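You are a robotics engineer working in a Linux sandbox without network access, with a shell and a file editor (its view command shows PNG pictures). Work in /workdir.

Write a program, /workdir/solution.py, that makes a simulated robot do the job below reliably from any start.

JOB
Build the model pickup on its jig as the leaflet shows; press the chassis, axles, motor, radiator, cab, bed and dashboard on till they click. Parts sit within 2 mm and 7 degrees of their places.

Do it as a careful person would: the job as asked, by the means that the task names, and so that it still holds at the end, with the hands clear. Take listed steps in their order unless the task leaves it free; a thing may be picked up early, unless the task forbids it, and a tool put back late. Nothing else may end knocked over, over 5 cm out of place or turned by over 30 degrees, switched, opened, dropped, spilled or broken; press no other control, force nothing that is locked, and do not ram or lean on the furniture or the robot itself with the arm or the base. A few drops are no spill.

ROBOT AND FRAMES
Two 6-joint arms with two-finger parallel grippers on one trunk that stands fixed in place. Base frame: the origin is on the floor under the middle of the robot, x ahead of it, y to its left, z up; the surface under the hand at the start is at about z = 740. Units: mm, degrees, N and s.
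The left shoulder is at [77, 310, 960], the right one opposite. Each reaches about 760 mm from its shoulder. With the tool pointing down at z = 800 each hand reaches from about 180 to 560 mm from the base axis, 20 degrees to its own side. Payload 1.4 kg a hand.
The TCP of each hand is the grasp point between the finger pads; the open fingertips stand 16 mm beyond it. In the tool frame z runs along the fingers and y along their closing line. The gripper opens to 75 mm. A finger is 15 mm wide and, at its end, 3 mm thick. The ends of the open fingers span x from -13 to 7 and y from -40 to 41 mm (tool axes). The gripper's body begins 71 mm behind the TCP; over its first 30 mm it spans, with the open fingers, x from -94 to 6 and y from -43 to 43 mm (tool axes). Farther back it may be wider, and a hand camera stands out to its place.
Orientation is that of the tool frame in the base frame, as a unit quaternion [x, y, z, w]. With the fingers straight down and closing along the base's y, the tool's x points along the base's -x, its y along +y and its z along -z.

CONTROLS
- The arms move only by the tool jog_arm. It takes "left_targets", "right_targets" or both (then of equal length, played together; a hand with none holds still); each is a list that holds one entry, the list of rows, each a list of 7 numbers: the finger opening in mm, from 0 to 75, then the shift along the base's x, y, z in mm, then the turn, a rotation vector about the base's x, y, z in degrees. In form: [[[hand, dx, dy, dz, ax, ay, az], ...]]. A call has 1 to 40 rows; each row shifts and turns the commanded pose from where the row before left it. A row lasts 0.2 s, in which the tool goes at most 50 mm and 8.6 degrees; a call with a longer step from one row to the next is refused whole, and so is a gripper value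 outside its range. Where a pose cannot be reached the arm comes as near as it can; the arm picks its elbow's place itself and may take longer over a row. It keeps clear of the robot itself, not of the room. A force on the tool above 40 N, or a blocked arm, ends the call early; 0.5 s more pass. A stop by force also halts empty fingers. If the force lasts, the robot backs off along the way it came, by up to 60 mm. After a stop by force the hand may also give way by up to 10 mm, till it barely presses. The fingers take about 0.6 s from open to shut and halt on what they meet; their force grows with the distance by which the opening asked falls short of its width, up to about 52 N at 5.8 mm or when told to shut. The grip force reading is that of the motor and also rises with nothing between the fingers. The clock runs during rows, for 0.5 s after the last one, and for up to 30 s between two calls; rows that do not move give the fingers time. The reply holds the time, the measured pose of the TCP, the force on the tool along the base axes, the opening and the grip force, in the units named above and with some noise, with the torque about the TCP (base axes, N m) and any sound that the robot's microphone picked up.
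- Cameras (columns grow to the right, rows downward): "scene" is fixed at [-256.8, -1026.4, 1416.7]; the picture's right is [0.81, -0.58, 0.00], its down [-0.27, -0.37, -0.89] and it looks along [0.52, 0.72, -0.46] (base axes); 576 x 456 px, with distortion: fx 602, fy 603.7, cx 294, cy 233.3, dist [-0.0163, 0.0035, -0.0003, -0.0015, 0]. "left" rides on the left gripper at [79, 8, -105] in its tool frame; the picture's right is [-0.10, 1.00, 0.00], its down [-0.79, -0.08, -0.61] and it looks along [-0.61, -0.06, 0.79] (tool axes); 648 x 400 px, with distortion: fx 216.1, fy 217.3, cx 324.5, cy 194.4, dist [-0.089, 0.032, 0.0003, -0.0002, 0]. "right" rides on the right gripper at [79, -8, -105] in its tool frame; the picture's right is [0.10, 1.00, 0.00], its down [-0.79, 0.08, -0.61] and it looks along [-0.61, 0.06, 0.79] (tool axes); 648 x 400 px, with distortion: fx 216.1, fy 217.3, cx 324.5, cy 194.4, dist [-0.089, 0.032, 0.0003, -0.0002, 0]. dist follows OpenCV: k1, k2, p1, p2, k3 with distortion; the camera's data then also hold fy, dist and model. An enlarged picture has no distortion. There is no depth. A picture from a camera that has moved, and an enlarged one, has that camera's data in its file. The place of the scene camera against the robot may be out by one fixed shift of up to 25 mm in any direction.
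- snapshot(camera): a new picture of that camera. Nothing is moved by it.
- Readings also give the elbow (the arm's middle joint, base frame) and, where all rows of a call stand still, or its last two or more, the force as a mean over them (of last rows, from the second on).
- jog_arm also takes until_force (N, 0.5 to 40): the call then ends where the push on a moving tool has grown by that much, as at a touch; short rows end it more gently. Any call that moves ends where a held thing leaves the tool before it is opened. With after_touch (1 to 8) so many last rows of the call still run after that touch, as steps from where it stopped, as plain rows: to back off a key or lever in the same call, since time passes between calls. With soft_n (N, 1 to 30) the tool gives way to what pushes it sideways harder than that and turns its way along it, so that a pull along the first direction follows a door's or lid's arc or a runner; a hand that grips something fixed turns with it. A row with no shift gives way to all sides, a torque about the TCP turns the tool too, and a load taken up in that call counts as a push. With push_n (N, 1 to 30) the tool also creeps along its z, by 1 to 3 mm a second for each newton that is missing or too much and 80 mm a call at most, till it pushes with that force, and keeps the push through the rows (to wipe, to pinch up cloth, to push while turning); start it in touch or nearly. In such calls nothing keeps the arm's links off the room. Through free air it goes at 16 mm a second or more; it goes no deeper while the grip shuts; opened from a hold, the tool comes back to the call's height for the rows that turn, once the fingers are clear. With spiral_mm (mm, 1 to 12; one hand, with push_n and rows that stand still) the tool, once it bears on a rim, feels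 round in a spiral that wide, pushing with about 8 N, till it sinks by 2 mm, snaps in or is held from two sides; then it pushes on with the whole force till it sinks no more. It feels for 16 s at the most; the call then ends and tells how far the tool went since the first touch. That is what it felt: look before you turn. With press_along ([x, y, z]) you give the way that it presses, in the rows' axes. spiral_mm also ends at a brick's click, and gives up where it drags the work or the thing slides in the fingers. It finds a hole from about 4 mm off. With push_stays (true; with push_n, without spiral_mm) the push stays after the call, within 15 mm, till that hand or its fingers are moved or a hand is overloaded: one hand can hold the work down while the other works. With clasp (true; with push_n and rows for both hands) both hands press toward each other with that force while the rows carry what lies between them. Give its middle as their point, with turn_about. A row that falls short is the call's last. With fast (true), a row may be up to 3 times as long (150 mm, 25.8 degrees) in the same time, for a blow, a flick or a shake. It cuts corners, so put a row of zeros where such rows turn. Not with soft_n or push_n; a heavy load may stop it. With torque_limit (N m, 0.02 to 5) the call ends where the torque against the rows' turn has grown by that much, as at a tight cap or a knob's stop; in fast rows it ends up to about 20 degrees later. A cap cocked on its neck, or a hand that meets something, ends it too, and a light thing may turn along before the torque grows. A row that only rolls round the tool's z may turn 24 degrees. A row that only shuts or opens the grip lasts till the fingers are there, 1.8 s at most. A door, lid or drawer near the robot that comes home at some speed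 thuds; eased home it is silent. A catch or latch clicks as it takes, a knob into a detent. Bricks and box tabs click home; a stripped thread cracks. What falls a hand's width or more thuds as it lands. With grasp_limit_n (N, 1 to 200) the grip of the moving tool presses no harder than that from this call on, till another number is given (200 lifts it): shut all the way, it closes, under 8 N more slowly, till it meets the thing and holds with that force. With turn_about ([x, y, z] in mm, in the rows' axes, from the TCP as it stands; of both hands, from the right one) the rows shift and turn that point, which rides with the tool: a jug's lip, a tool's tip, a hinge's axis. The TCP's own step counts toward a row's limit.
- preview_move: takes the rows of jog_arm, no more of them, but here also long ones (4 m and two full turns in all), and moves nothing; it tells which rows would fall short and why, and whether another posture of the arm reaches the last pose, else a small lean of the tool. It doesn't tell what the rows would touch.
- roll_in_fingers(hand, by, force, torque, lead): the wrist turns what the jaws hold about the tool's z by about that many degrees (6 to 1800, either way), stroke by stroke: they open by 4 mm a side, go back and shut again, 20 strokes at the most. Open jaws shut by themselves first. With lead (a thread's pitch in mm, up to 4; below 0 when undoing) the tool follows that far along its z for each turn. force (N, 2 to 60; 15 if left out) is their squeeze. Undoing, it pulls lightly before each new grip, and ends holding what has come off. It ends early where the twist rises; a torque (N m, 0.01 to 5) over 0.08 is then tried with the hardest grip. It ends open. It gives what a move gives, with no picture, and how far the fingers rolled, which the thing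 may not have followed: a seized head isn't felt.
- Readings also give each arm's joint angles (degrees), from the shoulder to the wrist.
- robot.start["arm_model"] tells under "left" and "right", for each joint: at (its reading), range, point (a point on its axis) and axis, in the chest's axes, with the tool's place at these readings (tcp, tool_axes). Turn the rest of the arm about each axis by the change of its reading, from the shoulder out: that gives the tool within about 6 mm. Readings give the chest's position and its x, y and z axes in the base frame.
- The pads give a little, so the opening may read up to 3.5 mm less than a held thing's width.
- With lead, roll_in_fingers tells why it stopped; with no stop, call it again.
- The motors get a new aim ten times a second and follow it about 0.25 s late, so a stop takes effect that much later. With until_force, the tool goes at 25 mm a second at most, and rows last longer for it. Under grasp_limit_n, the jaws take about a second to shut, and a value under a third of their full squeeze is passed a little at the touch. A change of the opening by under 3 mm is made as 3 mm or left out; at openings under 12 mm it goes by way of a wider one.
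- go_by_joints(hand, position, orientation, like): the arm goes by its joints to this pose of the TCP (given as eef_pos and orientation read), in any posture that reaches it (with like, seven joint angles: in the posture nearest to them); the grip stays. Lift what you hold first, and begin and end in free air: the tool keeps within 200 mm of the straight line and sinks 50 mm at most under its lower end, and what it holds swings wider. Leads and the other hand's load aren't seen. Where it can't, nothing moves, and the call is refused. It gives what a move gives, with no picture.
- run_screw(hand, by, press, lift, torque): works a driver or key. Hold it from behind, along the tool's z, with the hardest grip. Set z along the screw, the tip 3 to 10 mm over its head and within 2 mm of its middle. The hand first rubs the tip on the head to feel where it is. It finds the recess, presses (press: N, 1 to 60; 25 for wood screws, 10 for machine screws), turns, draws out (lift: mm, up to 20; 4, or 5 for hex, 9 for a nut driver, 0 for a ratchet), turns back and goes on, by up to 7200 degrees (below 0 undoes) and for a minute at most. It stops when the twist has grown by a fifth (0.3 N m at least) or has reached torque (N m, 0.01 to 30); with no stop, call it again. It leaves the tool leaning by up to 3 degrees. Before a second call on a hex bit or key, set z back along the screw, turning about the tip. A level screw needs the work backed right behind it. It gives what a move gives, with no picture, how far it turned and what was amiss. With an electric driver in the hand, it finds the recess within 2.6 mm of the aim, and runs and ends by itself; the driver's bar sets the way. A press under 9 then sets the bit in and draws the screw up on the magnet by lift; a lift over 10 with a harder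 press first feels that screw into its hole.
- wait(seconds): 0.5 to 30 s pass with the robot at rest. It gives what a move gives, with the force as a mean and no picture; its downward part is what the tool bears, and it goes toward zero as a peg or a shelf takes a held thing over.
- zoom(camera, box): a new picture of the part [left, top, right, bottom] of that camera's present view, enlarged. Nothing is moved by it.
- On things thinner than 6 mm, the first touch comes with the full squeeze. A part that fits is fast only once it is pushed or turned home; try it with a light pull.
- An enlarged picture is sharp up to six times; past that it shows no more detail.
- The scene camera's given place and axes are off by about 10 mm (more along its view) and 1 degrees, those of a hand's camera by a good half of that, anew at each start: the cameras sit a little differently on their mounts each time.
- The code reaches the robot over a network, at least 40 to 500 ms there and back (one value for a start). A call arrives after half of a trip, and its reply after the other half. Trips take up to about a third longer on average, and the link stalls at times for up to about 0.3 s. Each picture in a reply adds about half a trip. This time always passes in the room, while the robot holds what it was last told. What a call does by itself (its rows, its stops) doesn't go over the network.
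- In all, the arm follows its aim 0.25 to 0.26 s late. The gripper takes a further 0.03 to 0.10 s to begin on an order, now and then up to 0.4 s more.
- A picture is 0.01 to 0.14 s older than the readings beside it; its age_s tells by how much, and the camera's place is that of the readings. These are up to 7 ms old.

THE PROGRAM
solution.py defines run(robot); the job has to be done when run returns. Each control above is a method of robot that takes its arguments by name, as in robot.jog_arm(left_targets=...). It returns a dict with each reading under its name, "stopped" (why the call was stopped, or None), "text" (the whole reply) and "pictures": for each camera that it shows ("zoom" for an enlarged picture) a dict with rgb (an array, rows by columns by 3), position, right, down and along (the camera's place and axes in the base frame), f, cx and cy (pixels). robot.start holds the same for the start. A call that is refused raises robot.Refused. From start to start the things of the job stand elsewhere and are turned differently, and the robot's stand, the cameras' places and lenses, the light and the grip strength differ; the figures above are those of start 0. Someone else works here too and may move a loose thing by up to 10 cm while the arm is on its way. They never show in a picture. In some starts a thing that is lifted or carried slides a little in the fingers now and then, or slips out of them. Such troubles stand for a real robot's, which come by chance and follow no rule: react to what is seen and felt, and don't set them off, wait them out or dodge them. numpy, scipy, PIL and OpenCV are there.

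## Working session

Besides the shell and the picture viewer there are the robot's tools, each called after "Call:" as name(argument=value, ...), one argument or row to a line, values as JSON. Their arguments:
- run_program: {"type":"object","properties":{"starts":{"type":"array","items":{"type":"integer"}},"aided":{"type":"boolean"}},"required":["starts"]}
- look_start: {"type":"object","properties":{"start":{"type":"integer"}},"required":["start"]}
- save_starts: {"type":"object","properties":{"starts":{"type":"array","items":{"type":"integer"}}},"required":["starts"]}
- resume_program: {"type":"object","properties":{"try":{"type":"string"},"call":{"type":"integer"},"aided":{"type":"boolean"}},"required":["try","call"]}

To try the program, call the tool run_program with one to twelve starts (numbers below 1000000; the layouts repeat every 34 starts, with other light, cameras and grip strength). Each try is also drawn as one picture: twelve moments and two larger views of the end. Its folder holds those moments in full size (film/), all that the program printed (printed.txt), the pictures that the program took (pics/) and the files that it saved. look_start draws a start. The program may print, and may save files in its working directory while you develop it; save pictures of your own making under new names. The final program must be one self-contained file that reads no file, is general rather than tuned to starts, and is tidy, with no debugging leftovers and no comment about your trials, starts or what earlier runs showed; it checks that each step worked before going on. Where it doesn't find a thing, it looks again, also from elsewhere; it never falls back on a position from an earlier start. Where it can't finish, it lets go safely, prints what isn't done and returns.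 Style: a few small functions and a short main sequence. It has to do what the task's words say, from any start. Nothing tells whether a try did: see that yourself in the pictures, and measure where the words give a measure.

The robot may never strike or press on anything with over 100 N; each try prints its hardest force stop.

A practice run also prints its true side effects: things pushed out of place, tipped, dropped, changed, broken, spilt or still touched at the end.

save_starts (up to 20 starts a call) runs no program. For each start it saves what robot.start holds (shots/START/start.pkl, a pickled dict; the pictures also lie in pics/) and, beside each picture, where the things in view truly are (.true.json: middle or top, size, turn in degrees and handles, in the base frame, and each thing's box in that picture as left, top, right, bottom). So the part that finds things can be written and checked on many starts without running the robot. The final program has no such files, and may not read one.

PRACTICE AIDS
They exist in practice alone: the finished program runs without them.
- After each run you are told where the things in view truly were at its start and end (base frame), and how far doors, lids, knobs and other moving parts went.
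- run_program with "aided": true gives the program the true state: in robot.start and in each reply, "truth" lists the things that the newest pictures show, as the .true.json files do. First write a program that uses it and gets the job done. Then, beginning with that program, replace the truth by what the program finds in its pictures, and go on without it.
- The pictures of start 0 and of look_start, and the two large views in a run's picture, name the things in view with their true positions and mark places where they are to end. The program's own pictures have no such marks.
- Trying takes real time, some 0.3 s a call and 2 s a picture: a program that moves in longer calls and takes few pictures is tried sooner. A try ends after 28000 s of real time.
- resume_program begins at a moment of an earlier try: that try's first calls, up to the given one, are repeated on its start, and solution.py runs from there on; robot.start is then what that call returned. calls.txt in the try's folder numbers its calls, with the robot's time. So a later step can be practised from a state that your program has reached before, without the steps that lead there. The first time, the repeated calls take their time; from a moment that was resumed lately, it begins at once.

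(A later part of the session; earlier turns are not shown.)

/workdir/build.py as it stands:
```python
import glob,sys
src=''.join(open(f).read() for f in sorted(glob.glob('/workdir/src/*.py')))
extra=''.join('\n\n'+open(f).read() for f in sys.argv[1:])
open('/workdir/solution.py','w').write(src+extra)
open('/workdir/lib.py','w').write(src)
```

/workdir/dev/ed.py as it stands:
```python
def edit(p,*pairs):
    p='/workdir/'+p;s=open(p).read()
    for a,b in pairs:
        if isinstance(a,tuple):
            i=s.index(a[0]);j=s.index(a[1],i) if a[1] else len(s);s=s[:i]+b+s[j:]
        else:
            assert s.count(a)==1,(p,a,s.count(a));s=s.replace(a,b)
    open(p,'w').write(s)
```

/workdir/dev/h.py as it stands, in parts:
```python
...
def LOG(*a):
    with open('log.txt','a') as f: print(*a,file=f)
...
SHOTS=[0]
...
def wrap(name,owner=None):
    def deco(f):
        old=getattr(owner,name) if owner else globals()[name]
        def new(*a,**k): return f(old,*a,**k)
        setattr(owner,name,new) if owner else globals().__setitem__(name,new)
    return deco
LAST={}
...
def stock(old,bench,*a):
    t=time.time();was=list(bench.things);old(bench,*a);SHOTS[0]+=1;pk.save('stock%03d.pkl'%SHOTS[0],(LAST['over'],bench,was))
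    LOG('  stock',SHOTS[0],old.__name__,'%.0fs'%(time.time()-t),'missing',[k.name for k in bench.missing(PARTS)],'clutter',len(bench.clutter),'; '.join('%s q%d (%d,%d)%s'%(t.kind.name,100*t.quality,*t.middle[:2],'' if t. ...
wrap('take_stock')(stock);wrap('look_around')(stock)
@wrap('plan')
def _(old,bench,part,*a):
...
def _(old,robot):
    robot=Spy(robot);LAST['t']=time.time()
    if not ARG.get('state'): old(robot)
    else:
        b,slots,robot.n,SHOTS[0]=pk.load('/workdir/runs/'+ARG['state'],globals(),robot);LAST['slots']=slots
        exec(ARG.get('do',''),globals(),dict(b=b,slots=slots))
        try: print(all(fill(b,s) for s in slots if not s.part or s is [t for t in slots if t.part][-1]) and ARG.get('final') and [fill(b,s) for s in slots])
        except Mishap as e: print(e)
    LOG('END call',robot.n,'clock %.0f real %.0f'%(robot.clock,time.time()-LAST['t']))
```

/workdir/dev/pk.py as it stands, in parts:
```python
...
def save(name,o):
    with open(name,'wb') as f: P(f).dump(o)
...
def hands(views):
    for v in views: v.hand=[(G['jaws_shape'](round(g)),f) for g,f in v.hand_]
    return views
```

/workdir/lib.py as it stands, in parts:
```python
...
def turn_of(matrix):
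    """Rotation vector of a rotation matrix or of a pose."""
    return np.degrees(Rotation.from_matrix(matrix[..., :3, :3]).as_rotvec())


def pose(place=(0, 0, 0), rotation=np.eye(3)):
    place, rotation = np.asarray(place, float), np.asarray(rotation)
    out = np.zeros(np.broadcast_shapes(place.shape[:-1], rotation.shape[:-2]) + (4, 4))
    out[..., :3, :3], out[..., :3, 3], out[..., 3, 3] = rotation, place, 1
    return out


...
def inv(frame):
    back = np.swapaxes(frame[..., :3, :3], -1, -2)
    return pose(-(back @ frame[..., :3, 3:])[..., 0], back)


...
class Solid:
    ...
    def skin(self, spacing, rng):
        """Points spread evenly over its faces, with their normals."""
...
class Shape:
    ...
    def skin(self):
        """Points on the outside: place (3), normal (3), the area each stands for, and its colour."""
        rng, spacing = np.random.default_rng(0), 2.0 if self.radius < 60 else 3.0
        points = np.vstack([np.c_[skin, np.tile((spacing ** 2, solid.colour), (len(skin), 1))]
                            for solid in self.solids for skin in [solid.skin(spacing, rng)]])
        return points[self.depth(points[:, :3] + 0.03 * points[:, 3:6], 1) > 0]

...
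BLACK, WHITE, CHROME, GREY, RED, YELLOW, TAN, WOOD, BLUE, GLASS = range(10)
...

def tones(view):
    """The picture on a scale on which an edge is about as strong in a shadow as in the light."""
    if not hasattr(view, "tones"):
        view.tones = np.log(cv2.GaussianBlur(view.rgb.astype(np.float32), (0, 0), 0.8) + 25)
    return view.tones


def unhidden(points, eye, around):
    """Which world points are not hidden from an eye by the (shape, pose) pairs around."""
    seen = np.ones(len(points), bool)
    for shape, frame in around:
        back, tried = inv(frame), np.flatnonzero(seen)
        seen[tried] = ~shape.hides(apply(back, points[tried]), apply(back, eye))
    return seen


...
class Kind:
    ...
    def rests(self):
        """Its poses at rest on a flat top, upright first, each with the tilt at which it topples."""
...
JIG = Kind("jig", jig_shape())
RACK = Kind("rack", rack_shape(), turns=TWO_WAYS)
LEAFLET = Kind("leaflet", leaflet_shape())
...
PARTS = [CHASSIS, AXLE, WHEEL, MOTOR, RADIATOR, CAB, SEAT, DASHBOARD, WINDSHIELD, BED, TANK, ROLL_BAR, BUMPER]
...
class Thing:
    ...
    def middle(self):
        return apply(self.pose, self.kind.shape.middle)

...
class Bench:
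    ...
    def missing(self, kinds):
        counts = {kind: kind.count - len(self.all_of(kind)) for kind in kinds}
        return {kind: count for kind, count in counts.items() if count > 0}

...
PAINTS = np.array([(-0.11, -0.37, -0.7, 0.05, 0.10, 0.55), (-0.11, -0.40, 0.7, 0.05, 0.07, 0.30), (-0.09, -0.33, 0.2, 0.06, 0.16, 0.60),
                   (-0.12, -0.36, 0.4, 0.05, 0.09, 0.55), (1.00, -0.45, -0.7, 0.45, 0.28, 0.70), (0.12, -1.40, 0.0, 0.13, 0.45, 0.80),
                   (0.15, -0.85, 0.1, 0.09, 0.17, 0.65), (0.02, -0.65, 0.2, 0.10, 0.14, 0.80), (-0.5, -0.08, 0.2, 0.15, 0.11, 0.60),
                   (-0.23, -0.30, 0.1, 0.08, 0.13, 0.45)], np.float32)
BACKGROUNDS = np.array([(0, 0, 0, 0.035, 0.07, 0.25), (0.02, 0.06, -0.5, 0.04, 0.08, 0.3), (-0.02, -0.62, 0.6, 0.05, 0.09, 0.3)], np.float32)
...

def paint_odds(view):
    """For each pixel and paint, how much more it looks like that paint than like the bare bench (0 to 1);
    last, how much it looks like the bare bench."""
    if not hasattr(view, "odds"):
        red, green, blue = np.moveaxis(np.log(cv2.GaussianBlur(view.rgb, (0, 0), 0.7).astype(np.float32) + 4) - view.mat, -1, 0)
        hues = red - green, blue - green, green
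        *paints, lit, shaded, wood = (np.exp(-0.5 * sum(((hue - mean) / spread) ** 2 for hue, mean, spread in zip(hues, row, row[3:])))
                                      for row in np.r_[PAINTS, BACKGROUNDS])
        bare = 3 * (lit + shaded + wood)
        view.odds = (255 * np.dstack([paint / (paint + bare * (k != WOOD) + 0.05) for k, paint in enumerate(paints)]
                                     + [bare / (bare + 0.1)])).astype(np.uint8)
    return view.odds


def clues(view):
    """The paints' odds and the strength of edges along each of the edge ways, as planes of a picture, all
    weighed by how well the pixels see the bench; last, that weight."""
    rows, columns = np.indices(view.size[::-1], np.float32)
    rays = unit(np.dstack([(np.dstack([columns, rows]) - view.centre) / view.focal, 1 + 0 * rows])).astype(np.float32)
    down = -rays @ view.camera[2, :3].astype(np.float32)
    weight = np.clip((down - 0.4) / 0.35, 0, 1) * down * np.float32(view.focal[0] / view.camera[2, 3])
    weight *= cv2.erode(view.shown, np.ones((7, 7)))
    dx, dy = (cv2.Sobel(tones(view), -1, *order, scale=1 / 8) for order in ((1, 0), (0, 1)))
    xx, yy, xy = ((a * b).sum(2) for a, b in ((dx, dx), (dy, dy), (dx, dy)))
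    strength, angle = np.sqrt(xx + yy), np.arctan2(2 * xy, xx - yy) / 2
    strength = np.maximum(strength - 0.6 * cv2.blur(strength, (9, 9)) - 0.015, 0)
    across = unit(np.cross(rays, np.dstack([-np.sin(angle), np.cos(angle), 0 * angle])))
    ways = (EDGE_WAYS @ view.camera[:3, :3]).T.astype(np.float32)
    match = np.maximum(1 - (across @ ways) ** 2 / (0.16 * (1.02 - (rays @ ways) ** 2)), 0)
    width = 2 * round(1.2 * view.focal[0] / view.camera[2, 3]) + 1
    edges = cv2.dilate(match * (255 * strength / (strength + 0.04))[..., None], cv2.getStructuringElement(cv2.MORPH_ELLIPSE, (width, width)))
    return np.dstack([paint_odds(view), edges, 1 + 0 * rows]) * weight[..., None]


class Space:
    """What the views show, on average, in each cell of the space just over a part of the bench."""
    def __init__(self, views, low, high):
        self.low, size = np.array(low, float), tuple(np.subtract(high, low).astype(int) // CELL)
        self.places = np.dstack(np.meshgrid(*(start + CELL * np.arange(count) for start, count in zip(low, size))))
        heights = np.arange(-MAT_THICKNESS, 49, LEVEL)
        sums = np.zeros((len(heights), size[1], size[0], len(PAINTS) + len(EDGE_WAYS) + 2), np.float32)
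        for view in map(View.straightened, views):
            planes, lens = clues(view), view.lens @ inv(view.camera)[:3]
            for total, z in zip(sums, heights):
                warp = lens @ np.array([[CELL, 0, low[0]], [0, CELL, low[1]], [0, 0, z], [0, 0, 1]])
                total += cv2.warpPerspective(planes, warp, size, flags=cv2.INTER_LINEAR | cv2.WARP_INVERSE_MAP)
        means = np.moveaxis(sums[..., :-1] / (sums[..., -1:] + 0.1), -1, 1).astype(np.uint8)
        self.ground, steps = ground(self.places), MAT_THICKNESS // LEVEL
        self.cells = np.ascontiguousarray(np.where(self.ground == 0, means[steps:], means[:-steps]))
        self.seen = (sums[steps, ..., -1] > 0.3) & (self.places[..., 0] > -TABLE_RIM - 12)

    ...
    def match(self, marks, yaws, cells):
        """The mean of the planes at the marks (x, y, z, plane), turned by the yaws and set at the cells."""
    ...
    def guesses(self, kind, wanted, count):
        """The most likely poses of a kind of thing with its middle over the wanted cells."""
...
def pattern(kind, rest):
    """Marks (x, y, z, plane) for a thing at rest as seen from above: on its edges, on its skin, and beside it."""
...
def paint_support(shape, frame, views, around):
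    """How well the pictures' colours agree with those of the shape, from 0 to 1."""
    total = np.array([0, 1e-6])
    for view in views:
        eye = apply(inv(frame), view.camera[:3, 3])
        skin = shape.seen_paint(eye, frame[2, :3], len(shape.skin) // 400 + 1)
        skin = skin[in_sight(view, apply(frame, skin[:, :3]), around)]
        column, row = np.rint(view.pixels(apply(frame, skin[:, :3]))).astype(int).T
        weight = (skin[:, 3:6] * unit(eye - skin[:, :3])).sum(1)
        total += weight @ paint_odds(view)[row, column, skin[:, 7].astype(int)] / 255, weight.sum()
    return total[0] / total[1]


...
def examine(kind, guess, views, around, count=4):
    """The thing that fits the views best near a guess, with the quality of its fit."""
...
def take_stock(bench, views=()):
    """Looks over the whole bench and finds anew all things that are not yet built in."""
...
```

View /tmp/m.jpg

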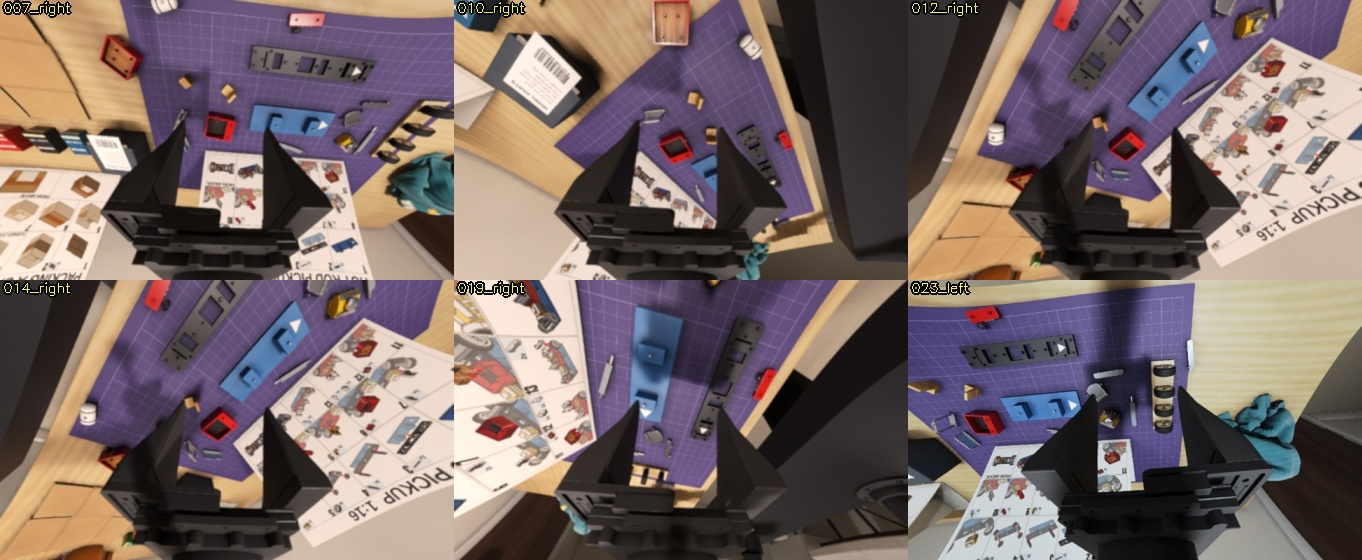

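```bash
cd /workdir && python - <<'EOF'
import sys;sys.path.insert(0,'dev')
from ed import edit
edit('src/06_fitting.py',(("def tones(view):","\n\ndef unhidden"),'''@lru_cache(8)
def tones(view):
    """The picture on a scale on which an edge is about as strong in a shadow as in the light."""
    return np.log(cv2.GaussianBlur(view.rgb.astype(np.float32), (0, 0), 0.8) + 25)
'''))
edit('src/09_finding.py',(("def paint_odds(view):","\n\ndef clues"),'''def paint_odds(view, pixels=...):
    """For pixels and each paint, how much more they look like that paint than like the bare bench (0 to 255);
    last, how much they look like the bare bench."""
    red, green, blue = np.moveaxis(np.log(cv2.GaussianBlur(view.rgb, (0, 0), 0.7)[pixels].astype(np.float32) + 4) - view.mat, -1, 0)
    hues = red - green, blue - green, green
    *paints, lit, shaded, wood = (np.exp(-0.5 * sum(((hue - mean) / spread) ** 2 for hue, mean, spread in zip(hues, row, row[3:])))
                                  for row in np.r_[PAINTS, BACKGROUNDS])
    bare = 3 * (lit + shaded + wood)
    return 255 * np.stack([paint / (paint + bare * (k != WOOD) + 0.05) for k, paint in enumerate(paints)] + [bare / (bare + 0.1)], -1)
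'''),("paint_odds(view)[row, column, skin[:, 7].astype(int)]","paint_odds(view, (row, column))[np.arange(len(skin)), skin[:, 7].astype(int)]"),
("means = np.moveaxis(sums[..., :-1] / (sums[..., -1:] + 0.1), -1, 1).astype(np.uint8)","means = np.moveaxis(np.array([(total[..., :-1] / (total[..., -1:] + 0.1)).astype(np.uint8) for total in sums]), -1, 1)"))
edit('dev/h.py',("@wrap('plan')","""@wrap('find_things')
def _(old,space,views,missing,known):
    r=old(space,views,missing,known)
    if LEAFLET in missing:
        pk.save('bearings.pkl',views);LOG('  bearings',len(views),'views; leaflet',[(t.pose[:3,3],turn_of(t.pose),round(t.quality,2)) for t in r])
    return r
@wrap('plan')"""),("    LOG('END call',robot.n,'clock %.0f real %.0f'%(robot.clock,time.time()-LAST['t']))","    import resource;LOG('END call',robot.n,'clock %.0f real %.0f cpu %.0f MB %.0f'%(robot.clock,time.time()-LAST['t'],time.process_time(),resource.getrusage(0).ru_maxrss/1024))"),
("    t=time.time();was=list(bench.things);old(bench,*a);SHOTS[0]+=1;","    t=time.time();was=list(bench.things);old(bench,*a);SHOTS[0]+=1;"),
("pk.save('stock%03d.pkl'%SHOTS[0],(LAST['over'],bench,was))","pk.save('stock%03d.pkl'%SHOTS[0],(LAST.pop('over'),bench,was))"))
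EOF
python build.py; cat > dev/st.py <<'EOF'
"""offline: redo take_stock's search on saved views. usage: st.py run/stockNNN.pkl ..."""
import sys,time,resource;sys.path[:0]=['/workdir','/workdir/dev']
import lib,pk
from lib import *
np.set_printoptions(precision=2,suppress=True,linewidth=200)
def load(f):
    V,b,was=pk.load('/workdir/runs/'+f,vars(lib));return pk.hands(V),b,was
def line(things): return '; '.join('%s q%d (%d,%d)%s'%(t.kind.name,100*t.quality,*t.middle[:2],'' if t.pose[2,2]>.99 else ' up%.2f'%t.pose[2,2]) for t in things)
if __name__=='__main__':
    for f in sys.argv[1:]:
        V,b,was=load(f);t=time.time();old=b.things;b.things=list(was)
        lib.look_over=lambda *a:V
        take_stock(b);print(f,'%.0fs'%(time.time()-t),resource.getrusage(0).ru_maxrss>>10,'MB missing',[k.name for k in b.missing(PARTS+[JIG,RACK])],line(b.things),flush=True)
EOF
export OMP_NUM_THREADS=1 OPENBLAS_NUM_THREADS=1; python dev/st.py 038_start40/stock001.pkl & python dev/st.py 038_start41/stock001.pkl; wait; python build.py dev/h.py
```

```text
038_start40/stock001.pkl 28s 524 MB missing ['seat'] leaflet q87 (410,0); jig q72 (215,0); rack q60 (216,300); chassis q71 (85,0); axle q75 (267,162); axle q72 (155,184); wheel q69 (283,301); wheel q63 (237,301); wheel q69 (191,301); wheel q72 (146,301); motor q59 (26,113); radiator q69 (-9,19) up0.09; cab q70 (270,-200); dashboard q75 (116,-200); windshield q73 (145,10); bed q71 (97,-311); tank q68 (360,-282); roll bar q69 (215,-304); bumper q69 (58,269); bumper q70 (14,332)
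038_start41/stock001.pkl 31s 515 MB missing ['seat', 'jig'] leaflet q71 (268,1); rack q74 (214,300); chassis q72 (85,0); axle q65 (255,238); wheel q81 (146,300); wheel q72 (192,301); wheel q67 (283,301); wheel q66 (237,301); motor q65 (140,236); radiator q73 (95,167) up0.00; cab q67 (333,-265); seat q68 (156,41); dashboard q63 (119,-185); windshield q63 (-29,-141) up-0.29; bed q65 (225,-369); tank q63 (3,-321); roll bar q66 (127,-303); bumper q69 (12,74); bumper q84 (-12,277) up0.93; axle q47 (399,204)
```

Call:
run_program(
  starts=[51,34],
)

```text
start 51: the program ran to its end; ended at 160 s after 125 calls; force stops 0; side effects: none; picture: runs/039_start51/film.png
truly, at the start (base frame, mm): chrome truck bumper middle [313.0, 318.0, 754.0], turned 99.0 degrees; whitewall wheel middle [334.0, 261.0, 773.0], turned -90.0 degrees; whitewall wheel middle [380.0, 261.0, 773.0], turned -90.0 degrees; chrome truck bumper middle [335.0, 142.0, 754.0], turned 4.0 degrees; whitewall wheel middle [426.0, 261.0, 773.0], turned -90.0 degrees; whitewall wheel middle [472.0, 261.0, 773.0], turned -90.0 degrees; tan bucket seat middle [343.0, -200.0, 763.0], turned 54.0 degrees; tan bucket seat middle [330.0, -291.0, 763.0], turned 133.0 degrees; chrome windshield middle [487.0, -306.0, 761.0], turned -73.0 degrees; chrome roll bar middle [420.0, -311.0, 769.0], turned 62.0 degrees; white fuel tank middle [202.0, -316.0, 760.0], turned -163.0 degrees; black chassis middle [273.0, -40.0, 754.0], turned -90.0 degrees; gray axle middle [486.0, -12.0, 751.0], turned 164.0 degrees; gray axle middle [443.0, 187.0, 751.0], turned -90.0 degrees; yellow truck motor middle [445.0, 128.0, 765.0], turned -122.0 degrees; chrome radiator shell middle [375.0, 106.0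, 753.0], turned -147.0 degrees
truly, at the end (base frame, mm): chrome truck bumper middle [313.0, 318.0, 754.0], turned 99.0 degrees; whitewall wheel middle [334.0, 261.0, 773.0], turned -90.0 degrees; whitewall wheel middle [380.0, 261.0, 773.0], turned -90.0 degrees; chrome truck bumper middle [335.0, 142.0, 754.0], turned 4.0 degrees; whitewall wheel middle [426.0, 261.0, 773.0], turned -90.0 degrees; whitewall wheel middle [472.0, 261.0, 773.0], turned -90.0 degrees; tan bucket seat middle [343.0, -200.0, 763.0], turned 54.0 degrees; tan bucket seat middle [330.0, -291.0, 763.0], turned 133.0 degrees; chrome windshield middle [487.0, -306.0, 761.0], turned -73.0 degrees; chrome roll bar middle [420.0, -311.0, 769.0], turned 62.0 degrees; white fuel tank middle [202.0, -316.0, 760.0], turned -163.0 degrees; black chassis middle [273.0, -40.0, 754.0], turned -90.0 degrees; gray axle middle [486.0, -12.0, 751.0], turned 164.0 degrees; gray axle middle [443.0, 187.0, 751.0], turned -90.0 degrees; yellow truck motor middle [445.0, 128.0, 765.0], turned -122.0 degrees; chrome radiator shell middle [375.0, 106.0, 753.0], turned -147.0 degrees
The pickup is not built: the mat and the leaflet are not to be seen.

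start 34: the program ran to its end; ended at 220 s after 152 calls; force stops 0; side effects: none; picture: runs/039_start34/film.png
truly, at the start (base frame, mm): chrome truck bumper middle [252.0, 267.0, 754.0], turned 123.0 degrees; whitewall wheel middle [384.0, 211.0, 773.0], turned -90.0 degrees; whitewall wheel middle [430.0, 211.0, 773.0], turned -90.0 degrees; chrome truck bumper middle [351.0, 57.0, 754.0], turned -95.0 degrees; whitewall wheel middle [476.0, 211.0, 773.0], turned -90.0 degrees; whitewall wheel middle [522.0, 211.0, 773.0], turned -90.0 degrees; tan bucket seat middle [250.0, -171.0, 763.0], turned 83.0 degrees; tan bucket seat middle [225.0, -242.0, 761.0], turned 5.0 degrees; chrome windshield middle [392.0, -349.0, 761.0], turned -52.0 degrees; chrome roll bar middle [419.0, -437.0, 769.0], turned 158.0 degrees; white fuel tank middle [340.0, -468.0, 756.0], turned 118.0 degrees; black chassis middle [323.0, -90.0, 754.0], turned -90.0 degrees; gray axle middle [438.0, 101.0, 751.0], turned 175.0 degrees; gray axle middle [615.0, 180.0, 751.0], turned -95.0 degrees; yellow truck motor middle [272.0, 164.0, 765.0], turned -49.0 degrees; chrome radiator shell middle [248.0, -68.0, 753.0], turned -121.0 degrees
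truly, at the end (base frame, mm): chrome truck bumper middle [252.0, 267.0, 754.0], turned 123.0 degrees; whitewall wheel middle [384.0, 211.0, 773.0], turned -90.0 degrees; whitewall wheel middle [430.0, 211.0, 773.0], turned -90.0 degrees; chrome truck bumper middle [351.0, 57.0, 754.0], turned -95.0 degrees; whitewall wheel middle [476.0, 211.0, 773.0], turned -90.0 degrees; whitewall wheel middle [522.0, 211.0, 773.0], turned -90.0 degrees; tan bucket seat middle [250.0, -171.0, 763.0], turned 83.0 degrees; tan bucket seat middle [225.0, -242.0, 761.0], turned 5.0 degrees; chrome windshield middle [392.0, -349.0, 761.0], turned -52.0 degrees; chrome roll bar middle [419.0, -437.0, 769.0], turned 158.0 degrees; white fuel tank middle [340.0, -468.0, 756.0], turned 118.0 degrees; black chassis middle [323.0, -90.0, 754.0], turned -90.0 degrees; gray axle middle [438.0, 101.0, 751.0], turned 175.0 degrees; gray axle middle [615.0, 180.0, 751.0], turned -95.0 degrees; yellow truck motor middle [272.0, 164.0, 765.0], turned -49.0 degrees; chrome radiator shell middle [248.0, -68.0, 753.0], turned -121.0 degrees
The pickup is not built: dev stop.
```

```bash
cd /workdir && for s in 51 34; do echo "== $s"; cut -c1-620 runs/039_start$s/log.txt | sed 's/; /;/g'; done
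```

```text
== 51
  bearings 10 views;leaflet []
  bearings 20 views;leaflet []
  bearings 30 views;leaflet []
END call 125 clock 160 real 77 cpu 16 MB 490
== 34
  bearings 10 views;leaflet [(array([331.4,   1.1,  -0.6]), array([-0.1,  0. , -0.2]), np.float64(0.83))]
  stock 1 take_stock 76s missing ['seat'] clutter 3659 jig q74 (215,0);rack q64 (216,300);chassis q68 (85,0);axle q79 (377,270);axle q78 (200,191);wheel q68 (284,301);wheel q69 (238,301);wheel q80 (146,300);wheel q74 (192,301);motor q65 (34,253);radiator q62 (10,22) up-0.04;cab q67 (281,-185) up-1.00;dashboard q68 (90,-207);windshield q67 (153,-258);bed q62 (274,-332);tank q59 (102,-377) up0.94;roll bar q70 (181,-346);bumper q72 (113,147);seat q57 (12,-80);bumper q72 (14,356)
  inspect 1 jig True q0.71 [215.6   0.2  18.9] up1.00 [ 0.5 -0.1 -0.1  0.  -0.2  0.1] 4 views 16s 
jig [215.6   0.2   0. ] [ 0.  0. 90.]
END call 152 clock 219 real 120 cpu 38 MB 537
```

```bash
cd /workdir && python build.py && cat > /tmp/a.py <<'EOF'
import sys;sys.path[:0]=['/workdir/dev']
from st import *
ims=[]
for f in ('039_start51/bearings.pkl','039_start34/bearings.pkl','038_start41/stock001.pkl'):
    V=pk.load('runs/'+f,vars(lib));V=pk.hands(V[0] if 'stock' in f else V)[:10]
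    S=Space(V,(100,-350),(450,350))
    for sc,g in S.guesses(LEAFLET,S.seen,3):
        t=examine(LEAFLET,g,V,[]);print(f,'%.2f'%sc,g[:3,3],turn_of(g)[2],'->',t.pose[:3,3],t.quality)
    g=pose((331.5,0,0));t=examine(LEAFLET,g,V,[]);print('true',t.pose[:3,3],t.quality)
    m=g@inv(LEAFLET.rests[0][0]);i=np.ravel_multi_index((int((m[1,3]+350)/2),int((m[0,3]-100)/2)),S.seen.shape)
    print([S.match(mk,np.zeros((1,1)),np.array([[i]],np.int32)) for mk in pattern(LEAFLET,0)])
    ims+=[S.cells[0,len(PAINTS)],S.cells[2,WHITE],S.seen*255]
cv2.imwrite('/tmp/m.png',np.hstack(ims).astype(np.uint8))
EOF
python /tmp/a.py
```

```text
039_start51/bearings.pkl 0.75 [ 429.1  -429.49   -3.7 ] 92.2314049586777 -> [ 473.09 -420.58   -3.47] 0.09765378990223286
039_start51/bearings.pkl 0.75 [ 182.64 -428.42   -3.7 ] 80.33057851239668 -> [ 173.07 -409.19   -3.91] 0.12945329536078384
039_start51/bearings.pkl 0.73 [ 226.64 -428.42   -3.7 ] 80.33057851239668 -> [ 279.31 -417.58   -3.84] 0.17622944315932526
true [335.84 -28.79  -3.89] 0.3446800825814206
[array([[0.19]], dtype=float32), array([[0.15]], dtype=float32), array([[0.38]], dtype=float32)]
039_start34/bearings.pkl 1.03 [343.52  -1.93  -3.7 ] -178.51239669421494 -> [342.76  38.22  -1.5 ] 0.6894031413176084
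039_start34/bearings.pkl 0.97 [334.45  34.    -3.7 ] 0.0 -> [331.44   1.1   -0.6 ] 0.8287709130584864
039_start34/bearings.pkl 0.94 [334.45  56.    -3.7 ] 0.0 -> [331.42   0.99  -0.59] 0.8282263026609389
true [330.73   0.64   0.38] 0.8349327349277403
[array([[0.49]], dtype=float32), array([[0.54]], dtype=float32), array([[0.24]], dtype=float32)]
038_start41/stock001.pkl 0.96 [343.52   1.93  -3.7 ] 178.51239669421489 -> [347.5    1.97  -3.64] 0.7152707372928114
038_start41/stock001.pkl 0.88 [345.52 -33.93  -3.7 ] -178.51239669421494 -> [346.05 -69.88  -3.22] 0.6512321756084279
038_start41/stock001.pkl 0.88 [345.52 -83.93  -3.7 ] -178.51239669421494 -> [346.2  -61.62  -3.84] 0.5870937566991944
true [331.61  -0.46  -0.5 ] 0.8399903275150525
[array([[0.54]], dtype=float32), array([[0.41]], dtype=float32), array([[0.15]], dtype=float32)]
```

View /tmp/m.png

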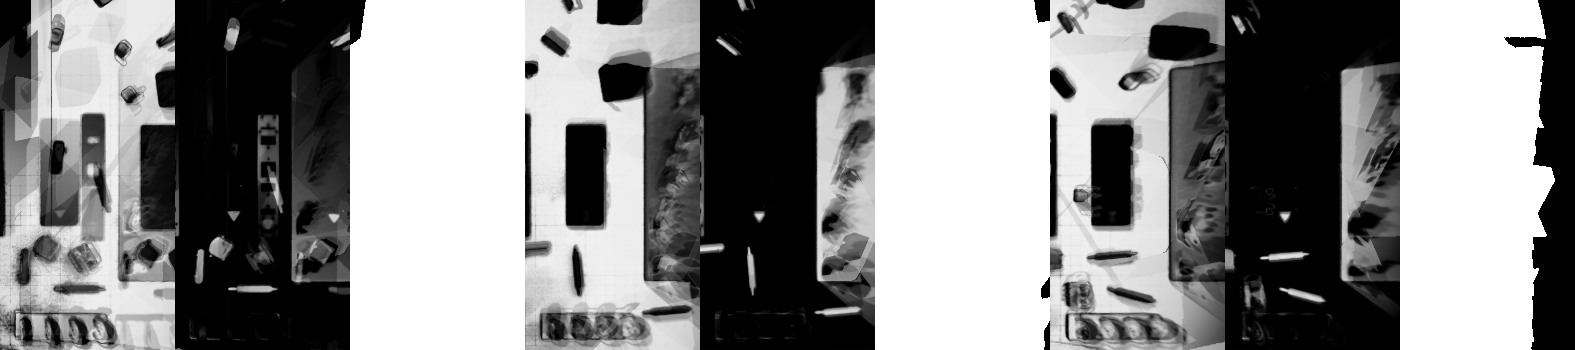

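```bash
cd /workdir && wc -l src/* && cat dev/arg.json && ls runs | tail -15
```

```text
   127 src/01_geometry.py
   171 src/02_views.py
   187 src/03_shapes.py
   121 src/04_parts.py
   287 src/05_arm.py
   129 src/06_fitting.py
   114 src/07_kinds.py
   192 src/08_bench.py
   249 src/09_finding.py
    62 src/10_survey.py
   200 src/11_planning.py
   392 src/12_handling.py
  2231 total
{"last":-1}
035_start11
036_start11
037_start11
038_start34
038_start38
038_start40
038_start41
038_start42
038_start44
038_start48
038_start49
038_start51
038_start52
039_start34
039_start51
```

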